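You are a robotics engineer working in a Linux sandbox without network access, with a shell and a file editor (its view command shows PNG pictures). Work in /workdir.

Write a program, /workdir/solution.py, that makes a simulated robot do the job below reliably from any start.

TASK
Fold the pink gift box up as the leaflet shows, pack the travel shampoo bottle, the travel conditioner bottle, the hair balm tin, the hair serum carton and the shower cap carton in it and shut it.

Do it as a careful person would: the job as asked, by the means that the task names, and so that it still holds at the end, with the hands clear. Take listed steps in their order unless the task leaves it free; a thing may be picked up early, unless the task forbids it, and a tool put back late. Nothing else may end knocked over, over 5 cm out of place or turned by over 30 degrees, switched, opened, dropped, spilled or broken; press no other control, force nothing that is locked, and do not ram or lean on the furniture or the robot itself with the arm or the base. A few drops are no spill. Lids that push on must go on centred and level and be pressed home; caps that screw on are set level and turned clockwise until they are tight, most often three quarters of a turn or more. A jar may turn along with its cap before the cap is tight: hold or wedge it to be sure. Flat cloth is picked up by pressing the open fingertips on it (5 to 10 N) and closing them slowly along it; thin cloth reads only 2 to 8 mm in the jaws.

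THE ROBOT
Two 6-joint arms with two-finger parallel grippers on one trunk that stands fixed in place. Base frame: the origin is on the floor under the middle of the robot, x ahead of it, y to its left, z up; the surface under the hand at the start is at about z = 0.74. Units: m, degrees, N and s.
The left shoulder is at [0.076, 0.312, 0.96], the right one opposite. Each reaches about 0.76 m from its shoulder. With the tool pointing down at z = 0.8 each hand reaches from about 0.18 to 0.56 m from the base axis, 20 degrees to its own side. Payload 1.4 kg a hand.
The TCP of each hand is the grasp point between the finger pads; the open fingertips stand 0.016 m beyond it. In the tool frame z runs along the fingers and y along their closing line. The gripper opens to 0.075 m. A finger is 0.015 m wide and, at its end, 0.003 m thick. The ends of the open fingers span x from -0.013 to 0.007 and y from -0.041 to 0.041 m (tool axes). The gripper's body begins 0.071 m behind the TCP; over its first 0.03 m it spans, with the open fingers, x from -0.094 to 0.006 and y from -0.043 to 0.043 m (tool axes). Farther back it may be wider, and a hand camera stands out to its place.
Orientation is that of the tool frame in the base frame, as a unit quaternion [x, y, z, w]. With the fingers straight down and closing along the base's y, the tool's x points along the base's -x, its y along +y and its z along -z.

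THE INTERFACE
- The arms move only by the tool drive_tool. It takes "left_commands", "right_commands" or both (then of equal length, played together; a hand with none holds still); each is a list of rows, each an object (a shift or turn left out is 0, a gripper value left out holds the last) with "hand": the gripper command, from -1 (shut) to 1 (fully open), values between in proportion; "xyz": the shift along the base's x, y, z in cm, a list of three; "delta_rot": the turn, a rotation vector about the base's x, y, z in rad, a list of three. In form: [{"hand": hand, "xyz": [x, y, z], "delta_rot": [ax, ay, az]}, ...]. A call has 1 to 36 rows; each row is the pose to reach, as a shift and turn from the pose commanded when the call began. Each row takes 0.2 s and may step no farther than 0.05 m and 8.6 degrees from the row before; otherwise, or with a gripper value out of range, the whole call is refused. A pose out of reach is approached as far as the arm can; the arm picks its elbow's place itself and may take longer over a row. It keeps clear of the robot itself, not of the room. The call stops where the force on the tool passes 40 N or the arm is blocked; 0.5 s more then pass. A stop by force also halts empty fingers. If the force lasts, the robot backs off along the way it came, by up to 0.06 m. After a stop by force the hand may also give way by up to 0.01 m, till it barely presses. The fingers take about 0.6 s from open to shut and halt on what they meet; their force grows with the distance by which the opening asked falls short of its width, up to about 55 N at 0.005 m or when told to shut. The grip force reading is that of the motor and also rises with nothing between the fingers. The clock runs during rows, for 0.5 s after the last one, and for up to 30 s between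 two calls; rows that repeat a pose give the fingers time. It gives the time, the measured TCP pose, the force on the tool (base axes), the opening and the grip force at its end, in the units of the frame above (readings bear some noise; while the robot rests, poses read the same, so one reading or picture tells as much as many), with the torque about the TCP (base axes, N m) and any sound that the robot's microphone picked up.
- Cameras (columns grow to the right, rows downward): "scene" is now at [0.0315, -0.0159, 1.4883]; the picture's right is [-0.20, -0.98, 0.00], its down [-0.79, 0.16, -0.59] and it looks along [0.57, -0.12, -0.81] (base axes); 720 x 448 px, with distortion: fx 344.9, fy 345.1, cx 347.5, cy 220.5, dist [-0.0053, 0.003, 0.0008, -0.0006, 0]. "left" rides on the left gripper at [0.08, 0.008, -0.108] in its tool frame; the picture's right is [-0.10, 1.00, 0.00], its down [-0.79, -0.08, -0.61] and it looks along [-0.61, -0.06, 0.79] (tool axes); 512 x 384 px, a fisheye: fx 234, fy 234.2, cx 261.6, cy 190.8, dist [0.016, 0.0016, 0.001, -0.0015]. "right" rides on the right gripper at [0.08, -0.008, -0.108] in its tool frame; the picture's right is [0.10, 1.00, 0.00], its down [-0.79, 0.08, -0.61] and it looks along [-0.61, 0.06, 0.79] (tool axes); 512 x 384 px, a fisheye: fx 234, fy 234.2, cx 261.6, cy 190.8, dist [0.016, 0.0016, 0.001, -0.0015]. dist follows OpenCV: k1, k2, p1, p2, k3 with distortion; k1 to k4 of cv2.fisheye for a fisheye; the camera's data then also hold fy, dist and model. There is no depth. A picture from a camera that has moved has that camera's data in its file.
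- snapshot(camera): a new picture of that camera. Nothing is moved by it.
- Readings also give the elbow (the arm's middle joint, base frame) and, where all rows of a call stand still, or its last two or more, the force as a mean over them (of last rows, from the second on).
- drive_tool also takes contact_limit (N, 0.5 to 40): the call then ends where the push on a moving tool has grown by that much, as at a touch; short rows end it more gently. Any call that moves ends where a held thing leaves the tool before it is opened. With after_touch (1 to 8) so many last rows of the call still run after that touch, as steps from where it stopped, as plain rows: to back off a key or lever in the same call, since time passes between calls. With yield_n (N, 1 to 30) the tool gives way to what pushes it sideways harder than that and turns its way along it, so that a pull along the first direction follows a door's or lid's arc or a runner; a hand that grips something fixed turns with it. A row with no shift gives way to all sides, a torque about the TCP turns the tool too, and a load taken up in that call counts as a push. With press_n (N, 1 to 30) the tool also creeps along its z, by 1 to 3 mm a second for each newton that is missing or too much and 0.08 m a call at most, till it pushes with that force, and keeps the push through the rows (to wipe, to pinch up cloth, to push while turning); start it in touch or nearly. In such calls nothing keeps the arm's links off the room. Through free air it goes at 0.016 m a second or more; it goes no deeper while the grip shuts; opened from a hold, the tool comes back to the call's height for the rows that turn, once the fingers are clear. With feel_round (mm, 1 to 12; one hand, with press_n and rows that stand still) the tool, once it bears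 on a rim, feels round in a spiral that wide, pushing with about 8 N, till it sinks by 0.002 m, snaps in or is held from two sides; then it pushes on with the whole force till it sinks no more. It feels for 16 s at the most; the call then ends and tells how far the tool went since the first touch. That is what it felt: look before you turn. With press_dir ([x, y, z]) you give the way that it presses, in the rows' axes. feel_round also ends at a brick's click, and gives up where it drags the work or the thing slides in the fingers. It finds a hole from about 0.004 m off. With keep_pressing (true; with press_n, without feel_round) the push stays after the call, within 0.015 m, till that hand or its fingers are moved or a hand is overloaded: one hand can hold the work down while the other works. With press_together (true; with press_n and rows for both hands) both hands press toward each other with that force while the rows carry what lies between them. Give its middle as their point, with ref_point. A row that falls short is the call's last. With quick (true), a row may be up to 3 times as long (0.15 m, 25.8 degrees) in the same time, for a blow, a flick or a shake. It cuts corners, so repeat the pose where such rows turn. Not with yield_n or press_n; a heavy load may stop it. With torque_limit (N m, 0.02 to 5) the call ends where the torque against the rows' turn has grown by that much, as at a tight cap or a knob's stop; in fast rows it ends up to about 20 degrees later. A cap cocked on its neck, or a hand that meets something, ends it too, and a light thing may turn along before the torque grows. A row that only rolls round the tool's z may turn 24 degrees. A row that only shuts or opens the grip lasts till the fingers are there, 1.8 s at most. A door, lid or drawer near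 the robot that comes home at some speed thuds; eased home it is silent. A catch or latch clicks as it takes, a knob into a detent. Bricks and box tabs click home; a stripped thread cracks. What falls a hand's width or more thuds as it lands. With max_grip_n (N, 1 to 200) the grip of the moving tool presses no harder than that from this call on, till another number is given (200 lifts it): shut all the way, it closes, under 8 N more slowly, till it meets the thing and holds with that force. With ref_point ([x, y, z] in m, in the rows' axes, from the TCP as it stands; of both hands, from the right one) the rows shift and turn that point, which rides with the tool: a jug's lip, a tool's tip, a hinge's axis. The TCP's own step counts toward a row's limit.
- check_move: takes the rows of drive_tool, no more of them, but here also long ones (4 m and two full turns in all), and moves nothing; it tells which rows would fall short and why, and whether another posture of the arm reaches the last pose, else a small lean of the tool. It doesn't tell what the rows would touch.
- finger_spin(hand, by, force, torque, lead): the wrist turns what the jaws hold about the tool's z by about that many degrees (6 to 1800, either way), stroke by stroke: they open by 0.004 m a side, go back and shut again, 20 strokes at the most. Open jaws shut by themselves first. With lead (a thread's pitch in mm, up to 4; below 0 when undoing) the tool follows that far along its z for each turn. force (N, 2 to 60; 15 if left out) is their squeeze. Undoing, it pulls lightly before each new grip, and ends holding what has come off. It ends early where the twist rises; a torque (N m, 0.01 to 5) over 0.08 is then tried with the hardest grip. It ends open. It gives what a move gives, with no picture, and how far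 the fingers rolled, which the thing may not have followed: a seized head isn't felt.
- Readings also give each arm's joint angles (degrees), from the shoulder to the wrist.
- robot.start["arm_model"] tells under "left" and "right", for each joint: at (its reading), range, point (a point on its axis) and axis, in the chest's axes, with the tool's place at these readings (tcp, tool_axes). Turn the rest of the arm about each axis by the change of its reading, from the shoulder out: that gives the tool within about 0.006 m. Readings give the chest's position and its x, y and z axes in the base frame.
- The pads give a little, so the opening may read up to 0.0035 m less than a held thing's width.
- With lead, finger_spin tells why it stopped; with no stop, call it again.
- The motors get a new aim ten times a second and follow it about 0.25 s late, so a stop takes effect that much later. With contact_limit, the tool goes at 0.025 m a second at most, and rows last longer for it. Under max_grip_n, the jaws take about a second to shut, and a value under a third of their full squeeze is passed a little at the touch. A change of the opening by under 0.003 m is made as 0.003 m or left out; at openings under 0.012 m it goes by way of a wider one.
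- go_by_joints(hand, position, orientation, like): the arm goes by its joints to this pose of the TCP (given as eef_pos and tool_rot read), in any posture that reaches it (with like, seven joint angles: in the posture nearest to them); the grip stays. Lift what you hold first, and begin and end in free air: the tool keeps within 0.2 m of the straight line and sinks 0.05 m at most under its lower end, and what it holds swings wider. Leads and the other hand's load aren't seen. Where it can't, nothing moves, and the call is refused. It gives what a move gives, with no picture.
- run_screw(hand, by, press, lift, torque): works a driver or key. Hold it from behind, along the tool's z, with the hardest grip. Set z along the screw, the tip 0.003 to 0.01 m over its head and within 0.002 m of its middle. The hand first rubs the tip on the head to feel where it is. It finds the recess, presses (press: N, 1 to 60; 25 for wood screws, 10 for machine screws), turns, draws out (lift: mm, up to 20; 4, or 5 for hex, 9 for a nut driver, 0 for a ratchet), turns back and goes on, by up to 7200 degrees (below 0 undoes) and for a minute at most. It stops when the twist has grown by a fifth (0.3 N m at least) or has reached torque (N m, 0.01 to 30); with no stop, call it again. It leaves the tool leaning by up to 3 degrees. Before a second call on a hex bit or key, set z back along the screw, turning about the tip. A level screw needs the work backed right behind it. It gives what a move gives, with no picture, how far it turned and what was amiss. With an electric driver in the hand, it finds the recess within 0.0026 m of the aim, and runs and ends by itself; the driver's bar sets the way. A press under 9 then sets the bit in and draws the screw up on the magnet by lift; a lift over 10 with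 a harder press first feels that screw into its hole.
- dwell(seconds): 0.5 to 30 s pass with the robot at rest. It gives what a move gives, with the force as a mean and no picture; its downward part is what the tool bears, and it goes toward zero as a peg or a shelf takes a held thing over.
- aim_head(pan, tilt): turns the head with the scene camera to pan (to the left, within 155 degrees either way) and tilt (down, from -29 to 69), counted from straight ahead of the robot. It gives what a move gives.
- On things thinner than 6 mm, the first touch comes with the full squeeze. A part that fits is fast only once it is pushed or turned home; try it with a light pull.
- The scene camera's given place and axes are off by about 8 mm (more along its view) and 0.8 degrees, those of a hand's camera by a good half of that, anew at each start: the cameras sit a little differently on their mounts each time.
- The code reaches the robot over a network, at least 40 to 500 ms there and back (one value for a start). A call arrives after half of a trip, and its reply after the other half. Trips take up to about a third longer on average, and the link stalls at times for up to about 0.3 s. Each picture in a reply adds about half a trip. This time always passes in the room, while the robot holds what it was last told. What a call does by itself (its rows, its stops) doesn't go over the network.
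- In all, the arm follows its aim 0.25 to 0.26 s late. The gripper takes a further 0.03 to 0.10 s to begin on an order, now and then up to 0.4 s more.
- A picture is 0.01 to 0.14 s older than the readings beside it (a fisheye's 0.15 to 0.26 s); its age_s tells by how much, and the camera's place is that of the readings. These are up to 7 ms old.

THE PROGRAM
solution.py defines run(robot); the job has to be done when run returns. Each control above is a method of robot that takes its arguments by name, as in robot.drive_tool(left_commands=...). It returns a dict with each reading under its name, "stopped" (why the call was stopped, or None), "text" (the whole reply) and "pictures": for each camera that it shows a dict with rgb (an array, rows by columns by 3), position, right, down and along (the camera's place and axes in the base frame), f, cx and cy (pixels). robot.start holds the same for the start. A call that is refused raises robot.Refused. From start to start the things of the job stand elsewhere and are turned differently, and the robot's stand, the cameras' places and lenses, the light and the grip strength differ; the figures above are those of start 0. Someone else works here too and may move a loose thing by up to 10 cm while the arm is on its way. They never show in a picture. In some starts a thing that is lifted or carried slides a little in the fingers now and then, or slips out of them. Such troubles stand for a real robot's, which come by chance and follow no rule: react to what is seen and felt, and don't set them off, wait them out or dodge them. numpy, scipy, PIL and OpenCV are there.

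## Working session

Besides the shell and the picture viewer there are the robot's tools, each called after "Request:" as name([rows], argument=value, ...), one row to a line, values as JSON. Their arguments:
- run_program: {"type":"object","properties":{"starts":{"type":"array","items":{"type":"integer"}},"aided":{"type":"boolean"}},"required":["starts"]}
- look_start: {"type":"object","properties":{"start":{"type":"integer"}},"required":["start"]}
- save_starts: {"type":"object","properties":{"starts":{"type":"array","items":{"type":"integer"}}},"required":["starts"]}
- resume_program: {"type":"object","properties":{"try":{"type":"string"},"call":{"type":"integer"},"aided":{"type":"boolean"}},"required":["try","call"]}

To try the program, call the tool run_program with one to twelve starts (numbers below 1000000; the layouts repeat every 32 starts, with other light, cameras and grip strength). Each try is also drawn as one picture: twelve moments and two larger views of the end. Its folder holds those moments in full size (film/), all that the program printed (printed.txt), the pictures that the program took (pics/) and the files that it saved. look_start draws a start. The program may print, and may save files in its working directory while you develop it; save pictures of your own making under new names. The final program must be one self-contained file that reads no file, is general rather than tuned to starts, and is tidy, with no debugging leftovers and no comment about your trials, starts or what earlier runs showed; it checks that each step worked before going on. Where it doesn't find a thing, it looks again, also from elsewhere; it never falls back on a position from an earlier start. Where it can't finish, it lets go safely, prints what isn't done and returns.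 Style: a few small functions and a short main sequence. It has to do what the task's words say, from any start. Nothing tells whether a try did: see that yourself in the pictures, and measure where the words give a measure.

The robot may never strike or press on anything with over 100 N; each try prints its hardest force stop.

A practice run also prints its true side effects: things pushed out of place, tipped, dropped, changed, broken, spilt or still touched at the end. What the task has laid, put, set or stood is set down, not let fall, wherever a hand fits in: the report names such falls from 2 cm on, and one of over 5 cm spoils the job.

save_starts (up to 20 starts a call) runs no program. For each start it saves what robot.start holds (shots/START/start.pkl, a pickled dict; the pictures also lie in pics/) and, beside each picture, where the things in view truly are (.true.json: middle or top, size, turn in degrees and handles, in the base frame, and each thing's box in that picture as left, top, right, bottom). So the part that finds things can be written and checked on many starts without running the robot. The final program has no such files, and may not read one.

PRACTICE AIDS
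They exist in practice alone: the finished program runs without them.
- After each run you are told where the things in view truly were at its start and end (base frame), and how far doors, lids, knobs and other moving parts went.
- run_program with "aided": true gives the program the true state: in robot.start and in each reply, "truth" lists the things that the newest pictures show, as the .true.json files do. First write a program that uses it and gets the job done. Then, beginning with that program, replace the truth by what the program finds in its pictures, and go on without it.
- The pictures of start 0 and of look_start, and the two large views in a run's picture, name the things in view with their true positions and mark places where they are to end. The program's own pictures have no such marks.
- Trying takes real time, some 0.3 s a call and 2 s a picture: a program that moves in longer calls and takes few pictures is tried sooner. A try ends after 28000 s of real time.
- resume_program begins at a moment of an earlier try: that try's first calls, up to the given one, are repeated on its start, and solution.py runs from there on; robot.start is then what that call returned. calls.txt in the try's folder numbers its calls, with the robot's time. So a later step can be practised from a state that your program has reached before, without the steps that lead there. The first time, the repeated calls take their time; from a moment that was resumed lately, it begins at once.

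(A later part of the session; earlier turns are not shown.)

Request:
run_program(starts=[70,71,72,73,74,75,76,77,78,79,80,81], aided=true)

```text
start 70: the program ran to its end; ended at 1077 s after 470 calls; force stops 0; side effects: none; picture: runs/082_start70/film.png
truly, at the start (base frame, m): pink gift box middle [0.472, -0.173, 0.741], turned 157.0 degrees; travel shampoo bottle middle [0.316, 0.091, 0.75], turned -132.0 degrees; pink gift box inside top [0.471, -0.175, 0.743], turned 157.0 degrees; travel conditioner bottle middle [0.451, 0.174, 0.75], turned 110.0 degrees; hair balm tin middle [0.561, 0.075, 0.75], turned -35.0 degrees; hair serum carton middle [0.532, 0.241, 0.75], turned -124.0 degrees; shower cap carton middle [0.342, 0.203, 0.749], turned 4.0 degrees; pink gift box right side middle [0.365, -0.127, 0.741], turned to 0.0 degrees (shut 90.0, open 0.0); pink gift box right back ear middle [0.321, -0.229, 0.741], turned to 0.0 degrees (shut 90.0, open 0.0); pink gift box right front ear middle [0.41, -0.024, 0.741], turned to -0.0 degrees (shut 90.0, open 0.0); pink gift box right lid wing middle [0.287, -0.334, 0.741], turned to 0.0 degrees (shut 90.0, open 0.0); pink gift box back wall middle [0.428, -0.275, 0.741], turned to -0.0 degrees (shut 90.0, open 0.0); pink gift box front wall middle [0.516, -0.071, 0.741], turned to -0.0 degrees (shut 90.0, open 0.0); pink gift box wall top middle [0.527, -0.046, 0.741], turned to -0.0 degrees (shut 90.0, open 0.0); pink gift box inner wall middle [0.538, -0.02, 0.741], turned to 0.0 degrees (shut 90.0, open 0.0); pink gift box lid middle [0.386, -0.373, 0.741], turned to 0.0 degrees (shut 90.0, open 0.0)
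truly, at the end (base frame, m): pink gift box middle [0.404, 0.006, 0.741], turned 175.0 degrees; pink gift box inside top [0.404, 0.004, 0.743], turned 175.0 degrees; hair serum carton middle [0.444, 0.046, 0.753], turned 175.0 degrees; red switch cap middle [0.45, -0.585, 0.747], turned -90.0 degrees; blue switch cap middle [0.42, -0.65, 0.747], turned -90.0 degrees; hairdryer fan motor middle [0.525, -0.665, 0.772], turned -90.0 degrees; copper heater coil middle [0.575, -0.585, 0.774], turned -90.0 degrees; teal hairdryer housing middle [0.424, -0.811, 0.767], turned -86.0 degrees
truly, parts that move: pink gift box right side turns from 90 (shut) to 0 (open) degrees: 0 at the start, -0.2 to 142.7 on the way, 89.6 at the end; pink gift box right back ear turns from 90 (shut) to 0 (open) degrees: 0 at the start, -17.7 to 165 on the way, 89.7 at the end; pink gift box right front ear turns from 90 (shut) to 0 (open) degrees: -0 at the start, -17.8 to 155 on the way, 89.6 at the end; pink gift box right lid wing turns from 90 (shut) to 0 (open) degrees: 0 at the start, 0 to 172 on the way, 100.1 at the end; pink gift box back wall turns from 90 (shut) to 0 (open) degrees: -0 at the start, -0.3 to 90.5 on the way, 87.6 at the end; pink gift box front wall turns from 90 (shut) to 0 (open) degrees: -0 at the start, -0.1 to 90.7 on the way, 89.5 at the end; pink gift box wall top turns from 90 (shut) to 0 (open) degrees: -0 at the start, -0.3 to 97.1 on the way, 79.8 at the end; pink gift box inner wall turns from 90 (shut) to 0 (open) degrees: 0 at the start, 0 to 108.5 on the way, 99.2 at the end

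start 71: the program ran to its end; ended at 799 s after 426 calls; force stops 0; side effects: none; picture: runs/082_start71/film.png
truly, at the start (base frame, m): pink gift box middle [0.495, -0.25, 0.741], turned -155.0 degrees; travel shampoo bottle middle [0.565, 0.136, 0.75], turned -31.0 degrees; pink gift box inside top [0.496, -0.252, 0.743], turned -155.0 degrees; travel conditioner bottle middle [0.616, 0.243, 0.75], turned -167.0 degrees; hair balm tin middle [0.43, 0.162, 0.75], turned 21.0 degrees; hair serum carton middle [0.682, 0.062, 0.75], turned 117.0 degrees; shower cap carton middle [0.575, -0.006, 0.749], turned 136.0 degrees; pink gift box right front ear middle [0.342, -0.198, 0.741], turned to -0.0 degrees (shut 90.0, open 0.0); pink gift box wall top middle [0.436, -0.124, 0.741], turned to -0.0 degrees (shut 90.0, open 0.0); pink gift box front wall middle [0.448, -0.149, 0.741], turned to -0.0 degrees (shut 90.0, open 0.0); pink gift box inner wall middle [0.424, -0.099, 0.741], turned to -0.0 degrees (shut 90.0, open 0.0); pink gift box right side middle [0.39, -0.299, 0.741], turned to 0.0 degrees (shut 90.0, open 0.0); pink gift box left front ear middle [0.552, -0.099, 0.741], turned to -0.0 degrees (shut 90.0, open 0.0); pink gift box right back ear middle [0.437, -0.4, 0.741], turned to 0.0 degrees (shut 90.0, open 0.0); pink gift box left side middle [0.6, -0.201, 0.741], turned to 0.0 degrees (shut 90.0, open 0.0); pink gift box back wall middle [0.542, -0.351, 0.741], turned to -0.0 degrees (shut 90.0, open 0.0)
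truly, at the end (base frame, m): pink gift box middle [0.396, 0.01, 0.741], turned 176.0 degrees; travel shampoo bottle middle [0.421, -0.042, 0.753], turned -4.0 degrees; pink gift box inside top [0.396, 0.008, 0.743], turned 176.0 degrees; travel conditioner bottle middle [0.424, 0.005, 0.753], turned 176.0 degrees; hair balm tin middle [0.345, -0.017, 0.753], turned 89.0 degrees; hair serum carton middle [0.429, 0.055, 0.753], turned 176.0 degrees; shower cap carton middle [0.353, 0.056, 0.752], turned 176.0 degrees; red switch cap middle [0.5, -0.635, 0.747], turned -90.0 degrees; blue switch cap middle [0.47, -0.7, 0.747], turned -90.0 degrees; hairdryer fan motor middle [0.575, -0.715, 0.772], turned -90.0 degrees; copper heater coil middle [0.625, -0.635, 0.774], turned -90.0 degrees
truly, parts that move: pink gift box right front ear turns from 90 (shut) to 0 (open) degrees: -0 at the start, -17.2 to 155.7 on the way, 89.6 at the end; pink gift box wall top turns from 90 (shut) to 0 (open) degrees: -0 at the start, -0.2 to 98.3 on the way, 81.6 at the end; pink gift box front wall turns from 90 (shut) to 0 (open) degrees: -0 at the start, -0.1 to 91 on the way, 89.5 at the end; pink gift box inner wall turns from 90 (shut) to 0 (open) degrees: -0 at the start, -0 to 109.3 on the way, 97.4 at the end; pink gift box right side turns from 90 (shut) to 0 (open) degrees: 0 at the start, -0.1 to 142.5 on the way, 89.8 at the end; pink gift box left front ear turns from 90 (shut) to 0 (open) degrees: -0 at the start, -10.9 to 146.6 on the way, 89.6 at the end; pink gift box right back ear turns from 90 (shut) to 0 (open) degrees: 0 at the start, -17.1 to 167.7 on the way, 89.5 at the end; pink gift box left side turns from 90 (shut) to 0 (open) degrees: 0 at the start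, 0 to 141.5 on the way, 89.6 at the end

start 72: the program ran to its end; ended at 865 s after 459 calls; force stops 0; side effects: none; picture: runs/082_start72/film.png
truly, at the start (base frame, m): pink gift box middle [0.465, -0.19, 0.741], turned -168.0 degrees; travel shampoo bottle middle [0.543, 0.07, 0.75], turned -33.0 degrees; pink gift box inside top [0.465, -0.192, 0.743], turned -168.0 degrees; travel conditioner bottle middle [0.388, 0.108, 0.75], turned 5.0 degrees; hair balm tin middle [0.374, 0.209, 0.75], turned -166.0 degrees; hair serum carton middle [0.67, 0.049, 0.75], turned 102.0 degrees; shower cap carton middle [0.593, 0.213, 0.749], turned 61.0 degrees; pink gift box right front ear middle [0.328, -0.104, 0.741], turned to -0.0 degrees (shut 90.0, open 0.0); pink gift box right side middle [0.351, -0.214, 0.741], turned to 0.0 degrees (shut 90.0, open 0.0); pink gift box front wall middle [0.442, -0.081, 0.741], turned to -0.0 degrees (shut 90.0, open 0.0); pink gift box wall top middle [0.436, -0.054, 0.741], turned to -0.0 degrees (shut 90.0, open 0.0); pink gift box inner wall middle [0.43, -0.027, 0.741], turned to 0.0 degrees (shut 90.0, open 0.0); pink gift box right back ear middle [0.374, -0.323, 0.741], turned to 0.0 degrees (shut 90.0, open 0.0); pink gift box back wall middle [0.488, -0.299, 0.741], turned to -0.0 degrees (shut 90.0, open 0.0); pink gift box left front ear middle [0.555, -0.056, 0.741], turned to -0.0 degrees (shut 90.0, open 0.0); pink gift box left side middle [0.578, -0.166, 0.741], turned to 0.0 degrees (shut 90.0, open 0.0)
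truly, at the end (base frame, m): pink gift box middle [0.395, -0.001, 0.741], turned 175.0 degrees; travel shampoo bottle middle [0.418, -0.053, 0.761], turned -5.0 degrees; pink gift box inside top [0.395, -0.002, 0.743], turned 175.0 degrees; travel conditioner bottle middle [0.425, -0.008, 0.753], turned -15.0 degrees; hair balm tin middle [0.342, -0.028, 0.753], turned -165.0 degrees; hair serum carton middle [0.431, 0.041, 0.753], turned 175.0 degrees; shower cap carton middle [0.352, 0.044, 0.752], turned -5.0 degrees; red switch cap middle [0.5, -0.635, 0.747], turned -90.0 degrees; blue switch cap middle [0.47, -0.7, 0.747], turned -90.0 degrees; hairdryer fan motor middle [0.575, -0.715, 0.772], turned -90.0 degrees; copper heater coil middle [0.625, -0.635, 0.774], turned -90.0 degrees
truly, parts that move: pink gift box right front ear turns from 90 (shut) to 0 (open) degrees: -0 at the start, -13.2 to 155.2 on the way, 89.6 at the end; pink gift box right side turns from 90 (shut) to 0 (open) degrees: 0 at the start, -0.1 to 142.5 on the way, 89.6 at the end; pink gift box front wall turns from 90 (shut) to 0 (open) degrees: -0 at the start, -0 to 90.7 on the way, 89.5 at the end; pink gift box wall top turns from 90 (shut) to 0 (open) degrees: -0 at the start, -0.3 to 96.3 on the way, 79.7 at the end; pink gift box inner wall turns from 90 (shut) to 0 (open) degrees: 0 at the start, 0 to 105.1 on the way, 99.3 at the end; pink gift box right back ear turns from 90 (shut) to 0 (open) degrees: 0 at the start, -13.5 to 166 on the way, 90.1 at the end; pink gift box back wall turns from 90 (shut) to 0 (open) degrees: -0 at the start, -0.1 to 90.5 on the way, 88.4 at the end; pink gift box left front ear turns from 90 (shut) to 0 (open) degrees: -0 at the start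, -8.1 to 151.7 on the way, 89.6 at the end

start 73: the program ran to its end; ended at 844 s after 438 calls; force stops 0; side effects: none; picture: runs/082_start73/film.png
truly, at the start (base frame, m): pink gift box middle [0.459, -0.259, 0.741], turned 171.0 degrees; travel shampoo bottle middle [0.476, 0.023, 0.75], turned 14.0 degrees; pink gift box inside top [0.459, -0.26, 0.743], turned 171.0 degrees; travel conditioner bottle middle [0.289, 0.045, 0.75], turned -62.0 degrees; hair balm tin middle [0.377, 0.112, 0.75], turned 84.0 degrees; hair serum carton middle [0.5, 0.225, 0.75], turned -154.0 degrees; shower cap carton middle [0.626, 0.143, 0.749], turned -52.0 degrees; pink gift box right front ear middle [0.362, -0.129, 0.741], turned to -0.0 degrees (shut 90.0, open 0.0); pink gift box right side middle [0.344, -0.24, 0.741], turned to 0.0 degrees (shut 90.0, open 0.0); pink gift box front wall middle [0.477, -0.149, 0.741], turned to -0.0 degrees (shut 90.0, open 0.0); pink gift box wall top middle [0.481, -0.121, 0.741], turned to -0.0 degrees (shut 90.0, open 0.0); pink gift box inner wall middle [0.485, -0.094, 0.741], turned to -0.0 degrees (shut 90.0, open 0.0); pink gift box right back ear middle [0.327, -0.349, 0.741], turned to 0.0 degrees (shut 90.0, open 0.0); pink gift box back wall middle [0.441, -0.368, 0.741], turned to -0.0 degrees (shut 90.0, open 0.0); pink gift box left front ear middle [0.591, -0.166, 0.741], turned to -0.0 degrees (shut 90.0, open 0.0); pink gift box left side middle [0.573, -0.277, 0.741], turned to 0.0 degrees (shut 90.0, open 0.0)
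truly, at the end (base frame, m): pink gift box middle [0.404, 0.011, 0.741], turned 177.0 degrees; travel shampoo bottle middle [0.431, -0.043, 0.753], turned -3.0 degrees; pink gift box inside top [0.404, 0.009, 0.743], turned 177.0 degrees; travel conditioner bottle middle [0.435, 0.006, 0.753], turned -4.0 degrees; hair serum carton middle [0.441, 0.052, 0.753], turned 176.0 degrees; shower cap carton middle [0.363, 0.054, 0.752], turned -4.0 degrees; red switch cap middle [0.45, -0.685, 0.747], turned -90.0 degrees; blue switch cap middle [0.42, -0.75, 0.747], turned -90.0 degrees; copper heater coil middle [0.575, -0.685, 0.774], turned -90.0 degrees; hairdryer fan motor middle [0.525, -0.765, 0.772], turned -90.0 degrees
truly, parts that move: pink gift box right front ear turns from 90 (shut) to 0 (open) degrees: -0 at the start, -17.7 to 155.2 on the way, 89.6 at the end; pink gift box right side turns from 90 (shut) to 0 (open) degrees: 0 at the start, -0.1 to 142.6 on the way, 89.5 at the end; pink gift box front wall turns from 90 (shut) to 0 (open) degrees: -0 at the start, -0 to 90.7 on the way, 89.5 at the end; pink gift box wall top turns from 90 (shut) to 0 (open) degrees: -0 at the start, -0.2 to 96.7 on the way, 80.3 at the end; pink gift box inner wall turns from 90 (shut) to 0 (open) degrees: -0 at the start, -0 to 104.8 on the way, 98.8 at the end; pink gift box right back ear turns from 90 (shut) to 0 (open) degrees: 0 at the start, -17.7 to 167.6 on the way, 89.5 at the end; pink gift box back wall turns from 90 (shut) to 0 (open) degrees: -0 at the start, -0.1 to 90.5 on the way, 88.9 at the end; pink gift box left front ear turns from 90 (shut) to 0 (open) degrees: -0 at the start, -8.7 to 149 on the way, 89.6 at the end

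start 74: the program ran to its end; ended at 1132 s after 501 calls; force stops 0; side effects: none; picture: runs/082_start74/film.png
truly, at the start (base frame, m): pink gift box middle [0.489, -0.312, 0.741], turned 152.0 degrees; travel shampoo bottle middle [0.445, -0.049, 0.75], turned -75.0 degrees; pink gift box inside top [0.488, -0.313, 0.743], turned 152.0 degrees; travel conditioner bottle middle [0.549, 0.0, 0.75], turned -87.0 degrees; hair balm tin middle [0.489, 0.153, 0.75], turned -98.0 degrees; hair serum carton middle [0.704, 0.039, 0.75], turned -93.0 degrees; shower cap carton middle [0.603, 0.101, 0.749], turned 19.0 degrees; pink gift box right side middle [0.387, -0.256, 0.741], turned to 0.0 degrees (shut 90.0, open 0.0); pink gift box right back ear middle [0.334, -0.354, 0.741], turned to 0.0 degrees (shut 90.0, open 0.0); pink gift box right front ear middle [0.441, -0.157, 0.741], turned to -0.0 degrees (shut 90.0, open 0.0); pink gift box back wall middle [0.436, -0.409, 0.741], turned to -0.0 degrees (shut 90.0, open 0.0); pink gift box front wall middle [0.542, -0.214, 0.741], turned to -0.0 degrees (shut 90.0, open 0.0); pink gift box right lid wing middle [0.291, -0.455, 0.741], turned to 0.0 degrees (shut 90.0, open 0.0); pink gift box wall top middle [0.555, -0.189, 0.741], turned to -0.0 degrees (shut 90.0, open 0.0); pink gift box inner wall middle [0.568, -0.165, 0.741], turned to 0.0 degrees (shut 90.0, open 0.0); pink gift box lid middle [0.386, -0.503, 0.741], turned to 0.0 degrees (shut 90.0, open 0.0)
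truly, at the end (base frame, m): pink gift box middle [0.399, 0.003, 0.741], turned 173.0 degrees; pink gift box inside top [0.399, 0.002, 0.743], turned 173.0 degrees; travel conditioner bottle middle [0.429, -0.002, 0.753], turned -7.0 degrees; hair balm tin middle [0.349, -0.022, 0.753], turned -26.0 degrees; hair serum carton middle [0.437, 0.044, 0.753], turned 174.0 degrees; shower cap carton middle [0.362, 0.053, 0.752], turned -7.0 degrees; red switch cap middle [0.5, -0.685, 0.747], turned -90.0 degrees
truly, parts that move: pink gift box right side turns from 90 (shut) to 0 (open) degrees: 0 at the start, -0.2 to 143.4 on the way, 89.8 at the end; pink gift box right back ear turns from 90 (shut) to 0 (open) degrees: 0 at the start, -19.7 to 162.7 on the way, 89.6 at the end; pink gift box right front ear turns from 90 (shut) to 0 (open) degrees: -0 at the start, -19.7 to 154.3 on the way, 89.6 at the end; pink gift box back wall turns from 90 (shut) to 0 (open) degrees: -0 at the start, -0.1 to 90.6 on the way, 87.6 at the end; pink gift box front wall turns from 90 (shut) to 0 (open) degrees: -0 at the start, -0.2 to 90.7 on the way, 89.5 at the end; pink gift box right lid wing turns from 90 (shut) to 0 (open) degrees: 0 at the start, -0.5 to 172 on the way, 99.9 at the end; pink gift box wall top turns from 90 (shut) to 0 (open) degrees: -0 at the start, -0 to 97.3 on the way, 79.3 at the end; pink gift box inner wall turns from 90 (shut) to 0 (open) degrees: 0 at the start, 0 to 109.3 on the way, 99.7 at the end

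start 75: the program ran to its end; ended at 834 s after 419 calls; force stops 0; side effects: none; picture: runs/082_start75/film.png
truly, at the start (base frame, m): pink gift box middle [0.382, -0.1, 0.741], turned 149.0 degrees; travel shampoo bottle middle [0.544, 0.126, 0.75], turned 162.0 degrees; pink gift box inside top [0.381, -0.101, 0.743], turned 149.0 degrees; travel conditioner bottle middle [0.294, 0.149, 0.75], turned 92.0 degrees; hair balm tin middle [0.658, 0.285, 0.75], turned 15.0 degrees; hair serum carton middle [0.477, 0.277, 0.75], turned -10.0 degrees; shower cap carton middle [0.67, 0.173, 0.749], turned -123.0 degrees; pink gift box right side middle [0.282, -0.041, 0.741], turned to 0.0 degrees (shut 90.0, open 0.0); pink gift box right front ear middle [0.339, 0.056, 0.741], turned to -0.0 degrees (shut 90.0, open 0.0); pink gift box right back ear middle [0.226, -0.136, 0.741], turned to 0.0 degrees (shut 90.0, open 0.0); pink gift box front wall middle [0.439, -0.004, 0.741], turned to -0.0 degrees (shut 90.0, open 0.0); pink gift box back wall middle [0.325, -0.196, 0.741], turned to -0.0 degrees (shut 90.0, open 0.0); pink gift box wall top middle [0.453, 0.02, 0.741], turned to -0.0 degrees (shut 90.0, open 0.0); pink gift box inner wall middle [0.467, 0.044, 0.741], turned to 0.0 degrees (shut 90.0, open 0.0); pink gift box right lid wing middle [0.179, -0.236, 0.741], turned to 0.0 degrees (shut 90.0, open 0.0); pink gift box left side middle [0.482, -0.159, 0.741], turned to 0.0 degrees (shut 90.0, open 0.0)
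truly, at the end (base frame, m): pink gift box middle [0.402, 0.0, 0.741], turned 175.0 degrees; pink gift box inside top [0.402, -0.002, 0.743], turned 175.0 degrees; travel conditioner bottle middle [0.431, -0.007, 0.753], turned 175.0 degrees; hair balm tin middle [0.349, -0.026, 0.753], turned -34.0 degrees; hair serum carton middle [0.437, 0.042, 0.753], turned -5.0 degrees; shower cap carton middle [0.363, 0.04, 0.752], turned -5.0 degrees; blue switch cap middle [0.42, -0.6, 0.747], turned -90.0 degrees; red switch cap middle [0.45, -0.535, 0.747], turned -90.0 degrees; hairdryer fan motor middle [0.525, -0.615, 0.772], turned -90.0 degrees; copper heater coil middle [0.575, -0.535, 0.774], turned -90.0 degrees; teal hairdryer housing middle [0.424, -0.761, 0.767], turned -86.0 degrees; white lint filter middle [0.625, -0.615, 0.751], turned -90.0 degrees
truly, parts that move: pink gift box right side turns from 90 (shut) to 0 (open) degrees: 0 at the start, -0.1 to 143.3 on the way, 89.7 at the end; pink gift box right front ear turns from 90 (shut) to 0 (open) degrees: -0 at the start, -19.4 to 157.8 on the way, 89.6 at the end; pink gift box right back ear turns from 90 (shut) to 0 (open) degrees: 0 at the start, -19.3 to 167.5 on the way, 89.5 at the end; pink gift box front wall turns from 90 (shut) to 0 (open) degrees: -0 at the start, -0.1 to 90.8 on the way, 89.5 at the end; pink gift box back wall turns from 90 (shut) to 0 (open) degrees: -0 at the start, -0.2 to 90.6 on the way, 87.6 at the end; pink gift box wall top turns from 90 (shut) to 0 (open) degrees: -0 at the start, -0 to 97.3 on the way, 79.8 at the end; pink gift box inner wall turns from 90 (shut) to 0 (open) degrees: 0 at the start, 0 to 108.3 on the way, 99.2 at the end; pink gift box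 right lid wing turns from 90 (shut) to 0 (open) degrees: 0 at the start, 0 to 172 on the way, 98.7 at the end

start 76: the program ran to its end; ended at 882 s after 406 calls; force stops 0; side effects: none; picture: runs/082_start76/film.png
truly, at the start (base frame, m): pink gift box middle [0.487, -0.28, 0.741], turned -177.0 degrees; travel shampoo bottle middle [0.405, -0.04, 0.75], turned -32.0 degrees; pink gift box inside top [0.487, -0.281, 0.743], turned -177.0 degrees; travel conditioner bottle middle [0.386, 0.117, 0.75], turned -26.0 degrees; hair balm tin middle [0.481, 0.189, 0.75], turned 82.0 degrees; hair serum carton middle [0.669, -0.019, 0.75], turned 142.0 degrees; shower cap carton middle [0.508, 0.02, 0.749], turned 129.0 degrees; pink gift box right front ear middle [0.364, -0.174, 0.741], turned to -0.0 degrees (shut 90.0, open 0.0); pink gift box right side middle [0.371, -0.287, 0.741], turned to 0.0 degrees (shut 90.0, open 0.0); pink gift box inner wall middle [0.477, -0.113, 0.741], turned to -0.0 degrees (shut 90.0, open 0.0); pink gift box wall top middle [0.479, -0.141, 0.741], turned to -0.0 degrees (shut 90.0, open 0.0); pink gift box front wall middle [0.48, -0.169, 0.741], turned to -0.0 degrees (shut 90.0, open 0.0); pink gift box right back ear middle [0.378, -0.397, 0.741], turned to 0.0 degrees (shut 90.0, open 0.0); pink gift box left front ear middle [0.596, -0.16, 0.741], turned to -0.0 degrees (shut 90.0, open 0.0)
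truly, at the end (base frame, m): pink gift box middle [0.395, -0.005, 0.741], turned 174.0 degrees; travel shampoo bottle middle [0.419, -0.057, 0.753], turned -5.0 degrees; pink gift box inside top [0.395, -0.007, 0.743], turned 174.0 degrees; travel conditioner bottle middle [0.423, -0.011, 0.753], turned -5.0 degrees; hair balm tin middle [0.345, -0.032, 0.753], turned 82.0 degrees; hair serum carton middle [0.429, 0.036, 0.753], turned 175.0 degrees; shower cap carton middle [0.357, 0.041, 0.752], turned 175.0 degrees; red switch cap middle [0.45, -0.685, 0.747], turned -90.0 degrees; blue switch cap middle [0.42, -0.75, 0.747], turned -90.0 degrees; copper heater coil middle [0.575, -0.685, 0.774], turned -90.0 degrees; hairdryer fan motor middle [0.525, -0.765, 0.772], turned -90.0 degrees
truly, parts that move: pink gift box right front ear turns from 90 (shut) to 0 (open) degrees: -0 at the start, -18.8 to 155.6 on the way, 89.6 at the end; pink gift box right side turns from 90 (shut) to 0 (open) degrees: 0 at the start, -0.1 to 143 on the way, 89.6 at the end; pink gift box inner wall turns from 90 (shut) to 0 (open) degrees: -0 at the start, -0 to 107.8 on the way, 100.2 at the end; pink gift box wall top turns from 90 (shut) to 0 (open) degrees: -0 at the start, -0.1 to 97 on the way, 78.8 at the end; pink gift box front wall turns from 90 (shut) to 0 (open) degrees: -0 at the start, -0 to 90.8 on the way, 89.5 at the end; pink gift box right back ear turns from 90 (shut) to 0 (open) degrees: 0 at the start, -18.7 to 167.4 on the way, 89.6 at the end; pink gift box left front ear turns from 90 (shut) to 0 (open) degrees: -0 at the start, -13.2 to 150.9 on the way, 89.6 at the end; pink gift box right lid wing turns from 90 (shut) to 0 (open) degrees: 0 at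 the start, -0.1 to 172 on the way, 99.9 at the end

start 77: the program ran to its end; ended at 872 s after 457 calls; force stops 0; side effects: none; picture: runs/082_start77/film.png
truly, at the start (base frame, m): pink gift box middle [0.484, -0.276, 0.741], turned 157.0 degrees; travel shampoo bottle middle [0.389, -0.022, 0.75], turned 43.0 degrees; pink gift box inside top [0.483, -0.277, 0.743], turned 157.0 degrees; travel conditioner bottle middle [0.416, 0.14, 0.75], turned 98.0 degrees; hair balm tin middle [0.541, 0.178, 0.75], turned 43.0 degrees; hair serum carton middle [0.593, -0.044, 0.75], turned -30.0 degrees; shower cap carton middle [0.712, 0.114, 0.749], turned 37.0 degrees; pink gift box right side middle [0.377, -0.231, 0.741], turned to 0.0 degrees (shut 90.0, open 0.0); pink gift box right back ear middle [0.334, -0.333, 0.741], turned to 0.0 degrees (shut 90.0, open 0.0); pink gift box right front ear middle [0.421, -0.127, 0.741], turned to -0.0 degrees (shut 90.0, open 0.0); pink gift box back wall middle [0.441, -0.379, 0.741], turned to -0.0 degrees (shut 90.0, open 0.0); pink gift box front wall middle [0.527, -0.173, 0.741], turned to -0.0 degrees (shut 90.0, open 0.0); pink gift box right lid wing middle [0.301, -0.438, 0.741], turned to 0.0 degrees (shut 90.0, open 0.0); pink gift box wall top middle [0.538, -0.148, 0.741], turned to -0.0 degrees (shut 90.0, open 0.0); pink gift box inner wall middle [0.548, -0.122, 0.741], turned to -0.0 degrees (shut 90.0, open 0.0); pink gift box lid middle [0.4, -0.476, 0.741], turned to 0.0 degrees (shut 90.0, open 0.0)
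truly, at the end (base frame, m): pink gift box middle [0.397, 0.0, 0.741], turned 174.0 degrees; pink gift box inside top [0.396, -0.001, 0.743], turned 174.0 degrees; hair serum carton middle [0.434, 0.042, 0.753], turned -5.0 degrees; shower cap carton middle [0.354, 0.045, 0.752], turned -6.0 degrees; red switch cap middle [0.5, -0.685, 0.747], turned -90.0 degrees
truly, parts that move: pink gift box right side turns from 90 (shut) to 0 (open) degrees: 0 at the start, -0.1 to 143.4 on the way, 89.6 at the end; pink gift box right back ear turns from 90 (shut) to 0 (open) degrees: 0 at the start, -19.8 to 169.9 on the way, 89.5 at the end; pink gift box right front ear turns from 90 (shut) to 0 (open) degrees: -0 at the start, -19.8 to 154.8 on the way, 89.6 at the end; pink gift box back wall turns from 90 (shut) to 0 (open) degrees: -0 at the start, -0.1 to 90.6 on the way, 88.2 at the end; pink gift box front wall turns from 90 (shut) to 0 (open) degrees: -0 at the start, -0.1 to 90.6 on the way, 89.5 at the end; pink gift box right lid wing turns from 90 (shut) to 0 (open) degrees: 0 at the start, -0.4 to 172 on the way, 98.8 at the end; pink gift box wall top turns from 90 (shut) to 0 (open) degrees: -0 at the start, -0 to 97.5 on the way, 80.2 at the end; pink gift box inner wall turns from 90 (shut) to 0 (open) degrees: -0 at the start, -0 to 108.3 on the way, 98.8 at the end

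start 78: the program ran to its end; ended at 902 s after 453 calls; force stops 0; side effects: none; picture: runs/082_start78/film.png
truly, at the start (base frame, m): pink gift box middle [0.409, -0.271, 0.741], turned 148.0 degrees; travel shampoo bottle middle [0.418, 0.202, 0.75], turned 23.0 degrees; pink gift box inside top [0.408, -0.272, 0.743], turned 148.0 degrees; travel conditioner bottle middle [0.32, -0.002, 0.75], turned 92.0 degrees; hair balm tin middle [0.556, 0.166, 0.75], turned 41.0 degrees; hair serum carton middle [0.406, -0.007, 0.75], turned -168.0 degrees; shower cap carton middle [0.644, 0.03, 0.749], turned 20.0 degrees; pink gift box right side middle [0.31, -0.209, 0.741], turned to 0.0 degrees (shut 90.0, open 0.0); pink gift box right front ear middle [0.37, -0.114, 0.741], turned to -0.0 degrees (shut 90.0, open 0.0); pink gift box right back ear middle [0.252, -0.303, 0.741], turned to 0.0 degrees (shut 90.0, open 0.0); pink gift box front wall middle [0.468, -0.177, 0.741], turned to -0.0 degrees (shut 90.0, open 0.0); pink gift box wall top middle [0.482, -0.153, 0.741], turned to -0.0 degrees (shut 90.0, open 0.0); pink gift box inner wall middle [0.497, -0.13, 0.741], turned to 0.0 degrees (shut 90.0, open 0.0); pink gift box back wall middle [0.35, -0.365, 0.741], turned to -0.0 degrees (shut 90.0, open 0.0); pink gift box right lid wing middle [0.202, -0.402, 0.741], turned to 0.0 degrees (shut 90.0, open 0.0); pink gift box left side middle [0.507, -0.333, 0.741], turned to 0.0 degrees (shut 90.0, open 0.0)
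truly, at the end (base frame, m): pink gift box middle [0.404, 0.0, 0.741], turned 176.0 degrees; travel shampoo bottle middle [0.43, -0.051, 0.753], turned -6.0 degrees; pink gift box inside top [0.404, -0.002, 0.743], turned 176.0 degrees; travel conditioner bottle middle [0.435, -0.005, 0.753], turned 176.0 degrees; hair serum carton middle [0.44, 0.042, 0.753], turned 175.0 degrees; shower cap carton middle [0.365, 0.05, 0.752], turned -5.0 degrees; red switch cap middle [0.45, -0.685, 0.747], turned -90.0 degrees; blue switch cap middle [0.42, -0.75, 0.747], turned -90.0 degrees; copper heater coil middle [0.575, -0.685, 0.774], turned -90.0 degrees; hairdryer fan motor middle [0.525, -0.765, 0.772], turned -90.0 degrees
truly, parts that move: pink gift box right side turns from 90 (shut) to 0 (open) degrees: 0 at the start, -0.1 to 142.2 on the way, 90 at the end; pink gift box right front ear turns from 90 (shut) to 0 (open) degrees: -0 at the start, -12.6 to 157.4 on the way, 89.6 at the end; pink gift box right back ear turns from 90 (shut) to 0 (open) degrees: 0 at the start, -12.9 to 166.6 on the way, 89.4 at the end; pink gift box front wall turns from 90 (shut) to 0 (open) degrees: -0 at the start, -0.1 to 90.7 on the way, 89.5 at the end; pink gift box wall top turns from 90 (shut) to 0 (open) degrees: -0 at the start, -0 to 97.5 on the way, 80.3 at the end; pink gift box inner wall turns from 90 (shut) to 0 (open) degrees: 0 at the start, 0 to 110.8 on the way, 98.8 at the end; pink gift box back wall turns from 90 (shut) to 0 (open) degrees: -0 at the start, -0.1 to 90.5 on the way, 87.6 at the end; pink gift box right lid wing turns from 90 (shut) to 0 (open) degrees: 0 at the start, 0 to 172 on the way, 99 at the end

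start 79: the program ran to its end; ended at 806 s after 434 calls; force stops 0; side effects: none; picture: runs/082_start79/film.png
truly, at the start (base frame, m): pink gift box middle [0.514, -0.231, 0.741], turned 172.0 degrees; travel shampoo bottle middle [0.668, 0.043, 0.75], turned -154.0 degrees; pink gift box inside top [0.514, -0.232, 0.743], turned 172.0 degrees; travel conditioner bottle middle [0.603, 0.182, 0.75], turned 174.0 degrees; hair balm tin middle [0.426, 0.183, 0.75], turned 86.0 degrees; hair serum carton middle [0.527, 0.093, 0.75], turned 117.0 degrees; shower cap carton middle [0.41, 0.052, 0.749], turned -159.0 degrees; pink gift box right front ear middle [0.416, -0.102, 0.741], turned to -0.0 degrees (shut 90.0, open 0.0); pink gift box right side middle [0.4, -0.213, 0.741], turned to 0.0 degrees (shut 90.0, open 0.0); pink gift box front wall middle [0.531, -0.12, 0.741], turned to -0.0 degrees (shut 90.0, open 0.0); pink gift box wall top middle [0.535, -0.093, 0.741], turned to -0.0 degrees (shut 90.0, open 0.0); pink gift box inner wall middle [0.539, -0.066, 0.741], turned to -0.0 degrees (shut 90.0, open 0.0); pink gift box right back ear middle [0.384, -0.323, 0.741], turned to 0.0 degrees (shut 90.0, open 0.0); pink gift box back wall middle [0.498, -0.341, 0.741], turned to -0.0 degrees (shut 90.0, open 0.0); pink gift box left front ear middle [0.646, -0.136, 0.741], turned to -0.0 degrees (shut 90.0, open 0.0); pink gift box right lid wing middle [0.377, -0.433, 0.741], turned to 0.0 degrees (shut 90.0, open 0.0)
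truly, at the end (base frame, m): pink gift box middle [0.392, 0.001, 0.741], turned 174.0 degrees; pink gift box inside top [0.392, -0.001, 0.743], turned 174.0 degrees; travel conditioner bottle middle [0.419, -0.005, 0.753], turned 174.0 degrees; red switch cap middle [0.5, -0.635, 0.747], turned -90.0 degrees; blue switch cap middle [0.47, -0.7, 0.747], turned -90.0 degrees; hairdryer fan motor middle [0.575, -0.715, 0.772], turned -90.0 degrees; copper heater coil middle [0.625, -0.635, 0.774], turned -90.0 degrees
truly, parts that move: pink gift box right front ear turns from 90 (shut) to 0 (open) degrees: -0 at the start, -12.8 to 156.8 on the way, 89.6 at the end; pink gift box right side turns from 90 (shut) to 0 (open) degrees: 0 at the start, -0.2 to 142.3 on the way, 89.5 at the end; pink gift box front wall turns from 90 (shut) to 0 (open) degrees: -0 at the start, -0.1 to 90.8 on the way, 89.5 at the end; pink gift box wall top turns from 90 (shut) to 0 (open) degrees: -0 at the start, -0 to 97.9 on the way, 79.9 at the end; pink gift box inner wall turns from 90 (shut) to 0 (open) degrees: -0 at the start, -0 to 108.6 on the way, 99.2 at the end; pink gift box right back ear turns from 90 (shut) to 0 (open) degrees: 0 at the start, -13 to 164.5 on the way, 89.5 at the end; pink gift box back wall turns from 90 (shut) to 0 (open) degrees: -0 at the start, -0.1 to 90.5 on the way, 89.2 at the end; pink gift box left front ear turns from 90 (shut) to 0 (open) degrees: -0 at the start, -2.6 to 148.8 on the way, 89.6 at the end

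start 80: the program ran to its end; ended at 890 s after 415 calls; force stops 0; side effects: none; picture: runs/082_start80/film.png
truly, at the start (base frame, m): pink gift box middle [0.504, -0.108, 0.741], turned 160.0 degrees; travel shampoo bottle middle [0.458, 0.319, 0.75], turned 10.0 degrees; pink gift box inside top [0.503, -0.109, 0.743], turned 160.0 degrees; travel conditioner bottle middle [0.701, 0.22, 0.75], turned -111.0 degrees; hair balm tin middle [0.391, 0.143, 0.75], turned -99.0 degrees; hair serum carton middle [0.622, 0.255, 0.75], turned -64.0 degrees; shower cap carton middle [0.594, 0.388, 0.749], turned 41.0 degrees; pink gift box right side middle [0.395, -0.068, 0.741], turned to 0.0 degrees (shut 90.0, open 0.0); pink gift box right back ear middle [0.357, -0.172, 0.741], turned to 0.0 degrees (shut 90.0, open 0.0); pink gift box right front ear middle [0.433, 0.037, 0.741], turned to -0.0 degrees (shut 90.0, open 0.0); pink gift box back wall middle [0.466, -0.212, 0.741], turned to -0.0 degrees (shut 90.0, open 0.0); pink gift box right lid wing middle [0.329, -0.279, 0.741], turned to 0.0 degrees (shut 90.0, open 0.0); pink gift box front wall middle [0.542, -0.003, 0.741], turned to -0.0 degrees (shut 90.0, open 0.0); pink gift box wall top middle [0.551, 0.023, 0.741], turned to -0.0 degrees (shut 90.0, open 0.0); pink gift box lid middle [0.43, -0.312, 0.741], turned to 0.0 degrees (shut 90.0, open 0.0); pink gift box inner wall middle [0.561, 0.049, 0.741], turned to 0.0 degrees (shut 90.0, open 0.0)
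truly, at the end (base frame, m): pink gift box middle [0.404, 0.0, 0.741], turned 175.0 degrees; pink gift box inside top [0.404, -0.001, 0.743], turned 175.0 degrees; travel conditioner bottle middle [0.435, -0.005, 0.753], turned 175.0 degrees; blue switch cap middle [0.47, -0.55, 0.747], turned -90.0 degrees; red switch cap middle [0.5, -0.485, 0.747], turned -90.0 degrees; teal hairdryer housing middle [0.474, -0.711, 0.767], turned -86.0 degrees; hairdryer fan motor middle [0.575, -0.565, 0.772], turned -90.0 degrees; copper heater coil middle [0.625, -0.485, 0.774], turned -90.0 degrees
truly, parts that move: pink gift box right side turns from 90 (shut) to 0 (open) degrees: 0 at the start, -0.1 to 143 on the way, 89.6 at the end; pink gift box right back ear turns from 90 (shut) to 0 (open) degrees: 0 at the start, -18.7 to 169.4 on the way, 89.8 at the end; pink gift box right front ear turns from 90 (shut) to 0 (open) degrees: -0 at the start, -18.8 to 154.8 on the way, 89.6 at the end; pink gift box back wall turns from 90 (shut) to 0 (open) degrees: -0 at the start, -0.2 to 90.6 on the way, 87.6 at the end; pink gift box right lid wing turns from 90 (shut) to 0 (open) degrees: 0 at the start, 0 to 172 on the way, 99.4 at the end; pink gift box front wall turns from 90 (shut) to 0 (open) degrees: -0 at the start, -0.1 to 90.7 on the way, 89.5 at the end; pink gift box wall top turns from 90 (shut) to 0 (open) degrees: -0 at the start, -0 to 96.6 on the way, 80.9 at the end; pink gift box lid turns from 90 (shut) to 0 (open) degrees: 0 at the start, -0.7 to 94.1 on the way, 94.1 at the end

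start 81: the program ran to its end; ended at 825 s after 418 calls; force stops 0; side effects: none; picture: runs/082_start81/film.png
truly, at the start (base frame, m): pink gift box middle [0.484, -0.224, 0.741], turned 172.0 degrees; travel shampoo bottle middle [0.48, 0.018, 0.75], turned -31.0 degrees; pink gift box inside top [0.484, -0.225, 0.743], turned 172.0 degrees; travel conditioner bottle middle [0.528, 0.264, 0.75], turned -114.0 degrees; hair balm tin middle [0.515, 0.145, 0.75], turned 138.0 degrees; hair serum carton middle [0.632, 0.093, 0.75], turned 8.0 degrees; shower cap carton middle [0.257, 0.07, 0.749], turned -82.0 degrees; pink gift box right front ear middle [0.384, -0.097, 0.741], turned to -0.0 degrees (shut 90.0, open 0.0); pink gift box right side middle [0.369, -0.208, 0.741], turned to 0.0 degrees (shut 90.0, open 0.0); pink gift box front wall middle [0.499, -0.113, 0.741], turned to -0.0 degrees (shut 90.0, open 0.0); pink gift box wall top middle [0.503, -0.086, 0.741], turned to -0.0 degrees (shut 90.0, open 0.0); pink gift box inner wall middle [0.506, -0.059, 0.741], turned to 0.0 degrees (shut 90.0, open 0.0); pink gift box right back ear middle [0.354, -0.318, 0.741], turned to 0.0 degrees (shut 90.0, open 0.0); pink gift box back wall middle [0.469, -0.334, 0.741], turned to -0.0 degrees (shut 90.0, open 0.0); pink gift box left front ear middle [0.614, -0.128, 0.741], turned to -0.0 degrees (shut 90.0, open 0.0); pink gift box left side middle [0.599, -0.239, 0.741], turned to 0.0 degrees (shut 90.0, open 0.0)
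truly, at the end (base frame, m): pink gift box middle [0.395, 0.012, 0.741], turned 174.0 degrees; pink gift box inside top [0.395, 0.01, 0.743], turned 174.0 degrees; travel conditioner bottle middle [0.427, 0.003, 0.753], turned 175.0 degrees; red switch cap middle [0.45, -0.635, 0.747], turned -90.0 degrees; blue switch cap middle [0.42, -0.7, 0.747], turned -90.0 degrees; copper heater coil middle [0.575, -0.635, 0.774], turned -90.0 degrees; hairdryer fan motor middle [0.525, -0.715, 0.772], turned -90.0 degrees
truly, parts that move: pink gift box right front ear turns from 90 (shut) to 0 (open) degrees: -0 at the start, -13.1 to 157.3 on the way, 89.6 at the end; pink gift box right side turns from 90 (shut) to 0 (open) degrees: 0 at the start, -0.1 to 142.4 on the way, 89.7 at the end; pink gift box front wall turns from 90 (shut) to 0 (open) degrees: -0 at the start, -0 to 90.7 on the way, 89.5 at the end; pink gift box wall top turns from 90 (shut) to 0 (open) degrees: -0 at the start, -0.2 to 98.2 on the way, 82 at the end; pink gift box inner wall turns from 90 (shut) to 0 (open) degrees: 0 at the start, 0 to 108.6 on the way, 97.1 at the end; pink gift box right back ear turns from 90 (shut) to 0 (open) degrees: 0 at the start, -13.3 to 168.1 on the way, 89.5 at the end; pink gift box back wall turns from 90 (shut) to 0 (open) degrees: -0 at the start, -0.1 to 90.5 on the way, 87.6 at the end; pink gift box left front ear turns from 90 (shut) to 0 (open) degrees: -0 at the start, -13.1 to 151.2 on the way, 89.6 at the end
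```

```bash
cd /workdir && wc -c runs/082_start*/printed.txt | head -13; for d in runs/082_start*; do echo -n "${d##*/}: "; grep -c "let_go" $d/log.txt | tr '\n' ' '; grep -E "^== ->.*False|STOP|REFUSED|CRASH" $d/log.txt | grep -v "seat_front\|roll_front" | cut -c1-170; echo; done; grep -n "purple\[" runs/082_start72/log.txt | grep -v "find_items" | cut -c1-200
```

```text
0 runs/082_start70/printed.txt
0 runs/082_start71/printed.txt
0 runs/082_start72/printed.txt
0 runs/082_start73/printed.txt
0 runs/082_start74/printed.txt
0 runs/082_start75/printed.txt
0 runs/082_start76/printed.txt
0 runs/082_start77/printed.txt
0 runs/082_start78/printed.txt
0 runs/082_start79/printed.txt
0 runs/082_start80/printed.txt
0 runs/082_start81/printed.txt
0 total
082_start70: 18 45 112s pick>grasp:963  l[-2 1 -1]a0F[-3 0 0]o28 | orange[388 156 0 89 179] blue[339 203 -1 0 0] STOP stopped in row 3 (left hand): the held thing left the tool; the comm
== -> False RS89 LS83 RF88 LF86 RB-5

082_start71: 16 
082_start72: 16 == -> False LS15
328 632s put>moved:980  l[7 78 1]a27F[-1 1 1]o7 | purple[415 22 11 -19 90] STOP stopped in row 8 (left hand): the held thing left the tool; the commanded pose i

082_start73: 20 == -> False LS15

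082_start74: 18 
082_start75: 14 
082_start76: 16 
082_start77: 18 46 89s put>moved:980  l[59 -129 -1]a88F[0 0 1]o0 | purple[394 9 0 28 0] STOP stopped in row 6 (left hand): the held thing left the tool; the commanded pose i
== -> False LS17

082_start78: 22 356 728s pick>grasp:963  l[-1 0 -34]a0F[0 1 1]o32 |  STOP stopped in row 2 (left hand): the held thing left the tool; the commanded pose i

082_start79: 16 == -> False LS16

082_start80: 12 
082_start81: 18 
1:box[465 -190 1 12 0] purple[543 70 0 -33 0] orange[388 108 0 5 0] white[374 209 0 -166 0] green[670 49 0 102 0] blue[593 213 -1 61 0]
68:41 81s pick>travel:693  l[4 3 5]a1F[1 -1 0]o75 | purple[544 150 0 -34 0]
76:47 92s pick>grasp:963  l[-1 3 -6]a1F[0 -1 1]o36 | purple[542 153 61 -34 1]
77:48 94s put>moved:980  l[-3 0 -3]a1F[-1 0 1]o36 | purple[452 190 65 -90 1]
78:49 96s put>moved:980  l[0 -1 3]a0F[0 1 0]o36 | purple[456 189 2 -90 0]
450:326 628s pick>grasp:963  l[-4 2 -5]a1F[1 0 2]o36 | purple[452 191 63 -90 1]
453:328 632s put>moved:980  l[7 78 1]a27F[-1 1 1]o7 | purple[415 22 11 -19 90] STOP stopped in row 8 (left hand): the held thing left the tool; the commanded pose i
474:343 664s grasp>set_grip:666  l[3 -8 15]a2F[1 0 -4]o20 | purple[415 15 11 -18 89] orange[422 -18 3 -15 1]
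475:344 665s pick>grasp:963  l[-4 0 -4]a1F[2 -1 1]o20 | purple[409 24 60 -18 90]
478:346 668s put>moved:980  l[0 3 1]a0F[1 -1 1]o20 | box[-5 1 1 -1 0] purple[416 -61 65 -5 90]
479:347 670s put>moved:980  l[1 1 13]a0F[-2 1 -6]o20 | purple[417 -62 11 -5 90]
480:348 671s put>moved:980  l[-1 3 -8]a1F[1 0 1]o20 | purple[415 -60 55 -5 91]
481:349 673s put>moved:980  l[1 0 13]a0F[0 0 -5]o20 | purple[418 -63 11 -5 90]
482:350 675s put>moved:980  l[-1 0 -5]a0F[1 0 0]o20 | purple[415 -59 59 -5 91]
483:351 677s put>moved:980  l[0 -1 12]a0F[-1 0 -5]o20 | purple[415 -60 11 -5 90]
484:352 678s put>moved:980  l[-2 1 0]a0F[0 -1 0]o20 | purple[414 -68 64 -5 90]
485:353 680s put>moved:980  l[-1 0 12]a0F[-1 1 -4]o20 | purple[415 -69 11 -5 90]
486:354 682s put>moved:980  l[-2 0 -5]a1F[0 0 1]o20 | purple[408 -62 59 -5 90]
487:355 684s put>moved:980  l[0 -1 12]a0F[-2 1 -6]o20 | purple[410 -64 11 -5 90]
488:356 686s put>moved:980  l[0 -2 0]a0F[1 -1 0]o20 | purple[420 -67 64 -5 90]
489:357 688s put>moved:980  l[-1 -1 12]a0F[-1 1 -6]o20 | purple[419 -66 11 -5 90]
490:358 689s put>moved:980  l[-2 1 -7]a1F[0 0 0]o20 | purple[415 -61 58 -5 91]
491:359 691s put>moved:980  l[0 -1 14]a0F[0 -1 -4]o20 | purple[416 -64 11 -5 90]
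576:425 816s swing_lid_over>lift_lid:1609  l[-3 6 -5]a2F[0 1 1]o9 r[3 -2 0]a0F[0 0 1]o75 | box[-3 10 10 0 5] purple[418 -54 24 -5 85] orange[425 -10 12 -15 5] white[343 -29 14 -165 5] green[431 39 7 1
578:427 818s swing_lid_over>lift_lid:1612  l[-5 5 -5]a1F[2 -2 -10]o9 r[-1 5 2]a1F[-1 0 0]o75 | box[-2 9 1 0 0] purple[419 -56 11 -4 90] orange[426 -11 3 -14 0] white[344 -31 3 -164 0] green[431 38 3 1
602:450 851s shut>tuck_flap:1670  l[-4 1 -3]a1F[1 -1 -6]o59 | purple[418 -53 11 -5 90] BW89 FL87 LID93 bw89
```

```bash
cd /workdir && grep -n -B32 -A3 "^== -> False" runs/082_start70/log.txt | cut -c1-190; for s in 70 74 75; do grep "^== [0-9]" runs/082_start$s/log.txt | sed 's/.*robot //; s/s.*//' | tr '\n' ' '; echo; done
```

```text
278-  = locate err[1 -7 0] 
279-197 484s fold_near_front_ear>take:1140  r[0 -2 2]a0F[0 0 -3]o38 | 
280-198 486s take>set_grip:666  r[2 0 2]a1F[1 0 -6]o2 | box[1 9 2 -1 0] RS89
281-199 487s fold_near_front_ear>take:1142  r[1 -1 1]a0F[0 1 -21]o2 | 
282-200 487s locate>view:713 scene  | 
283-  = locate err[1 -8 1] 
284-201 490s sweep_ear>travel:693  l[1 -2 1]a0F[-1 1 1]o0 | box[-1 8 1 -1 0]
285-202 492s fold_near_front_ear>sweep_ear:1323  l[1 -1 1]a0F[0 1 -1]o0 | 
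286-203 494s fold_near_front_ear>sweep_ear:1324  l[-3 -2 3]a1F[2 -2 0]o0 | RF133
287-204 497s fold_near_front_ear>sweep_ear:1326  l[-7 -2 1]a2F[-1 1 0]o0 | RF155
288-205 499s fold_near_front_ear>sweep_ear:1326  l[-5 -2 0]a1F[-1 1 0]o0 | 
289-206 501s fold_near_front_ear>sweep_ear:1326  l[-3 -1 -1]a1F[-1 0 0]o0 | RF151
290-207 504s fold_near_front_ear>sweep_ear:1329  l[0 -1 -2]a0F[-2 1 0]o0 | RF89
291-208 504s locate>view:713 scene  | 
292-  = locate err[0 -8 1] RF90/89
293-== -> True RS89 LS83 RF89 LF86 RB-5
294-== 8 fold the front wall call 208 robot 504s real 837s
295-209 509s fold_front_wall>lift_front_wall:1364  l[1 -1 4]a0F[0 -1 -1]o0 r[1 -1 -1]a1F[-2 -1 0]o2 | box[-2 7 3 0 0]
296-210 511s fold_front_wall>lift_front_wall:1366  l[2 -13 7]a3F[-1 0 0]o0 | 
297-211 513s fold_front_wall>lift_front_wall:1367  l[1 -15 6]a3F[-1 0 0]o0 r[3 11 2]a3F[1 5 -17]o2 | box[3 21 1 0 0]
298-212 516s fold_front_wall>lift_front_wall:1368  l[0 -14 3]a3F[0 1 0]o0 | 
299-213 518s fold_front_wall>lift_front_wall:1371  l[-1 -13 5]a3F[3 -2 1]o0 | 
300-214 519s fold_front_wall>lift_front_wall:1371  l[-2 -3 -5]a0F[3 -1 0]o40 | 
301-215 520s fold_front_wall>lift_front_wall:1371  l[-7 7 -15]a3F[1 0 -1]o60 | 
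302-216 522s fold_front_wall>lift_front_wall:1371  l[-7 15 -20]a4F[2 -1 -1]o60 | 
303-217 523s fold_front_wall>roll_front_wall:1377  l[-8 16 -16]a4F[2 -1 -3]o44 | 
304-218 524s fold_front_wall>roll_front_wall:1378  l[-7 12 -14]a3F[3 -4 -4]o34 | 
305-219 526s fold_front_wall>roll_front_wall:1383  l[-6 7 -13]a2F[2 -3 -4]o28 | 
306-220 528s fold_front_wall>seat_front_wall:1391  l[2 -16 10]a3F[-1 0 1]o0 | 
307-221 529s fold_front_wall>seat_front_wall:1396  l[-1 -1 0]a0F[2 -2 1]o0 | 
308-222 530s seat_front_wall>set_grip:666  l[0 -1 2]a0F[0 1 0]o30 | 
309-223 532s fold_front_wall>seat_front_wall:1398  l[0 -1 -1]a0F[-2 3 0]o30 | 
310:== -> False RS89 LS83 RF88 LF86 RB-5
311-224 534s stand_back>release:1118  r[5 10 4]a3F[0 0 -1]o2 | 
312-225 535s release>set_grip:666  r[3 4 2]a1F[0 0 0]o35 | RS84
313-226 537s stand_back>release:1120  r[-2 0 -2]a0F[0 0 1]o35 | 
0 62 211 247 350 404 442 469 504 549 602 636 652 678 705 725 745 768 789 804 993 
0 58 222 270 372 425 463 484 519 557 589 606 632 658 679 698 721 742 756 1052 
0 53 106 135 230 276 308 328 358 385 414 428 451 473 491 508 529 548 560 765 
```

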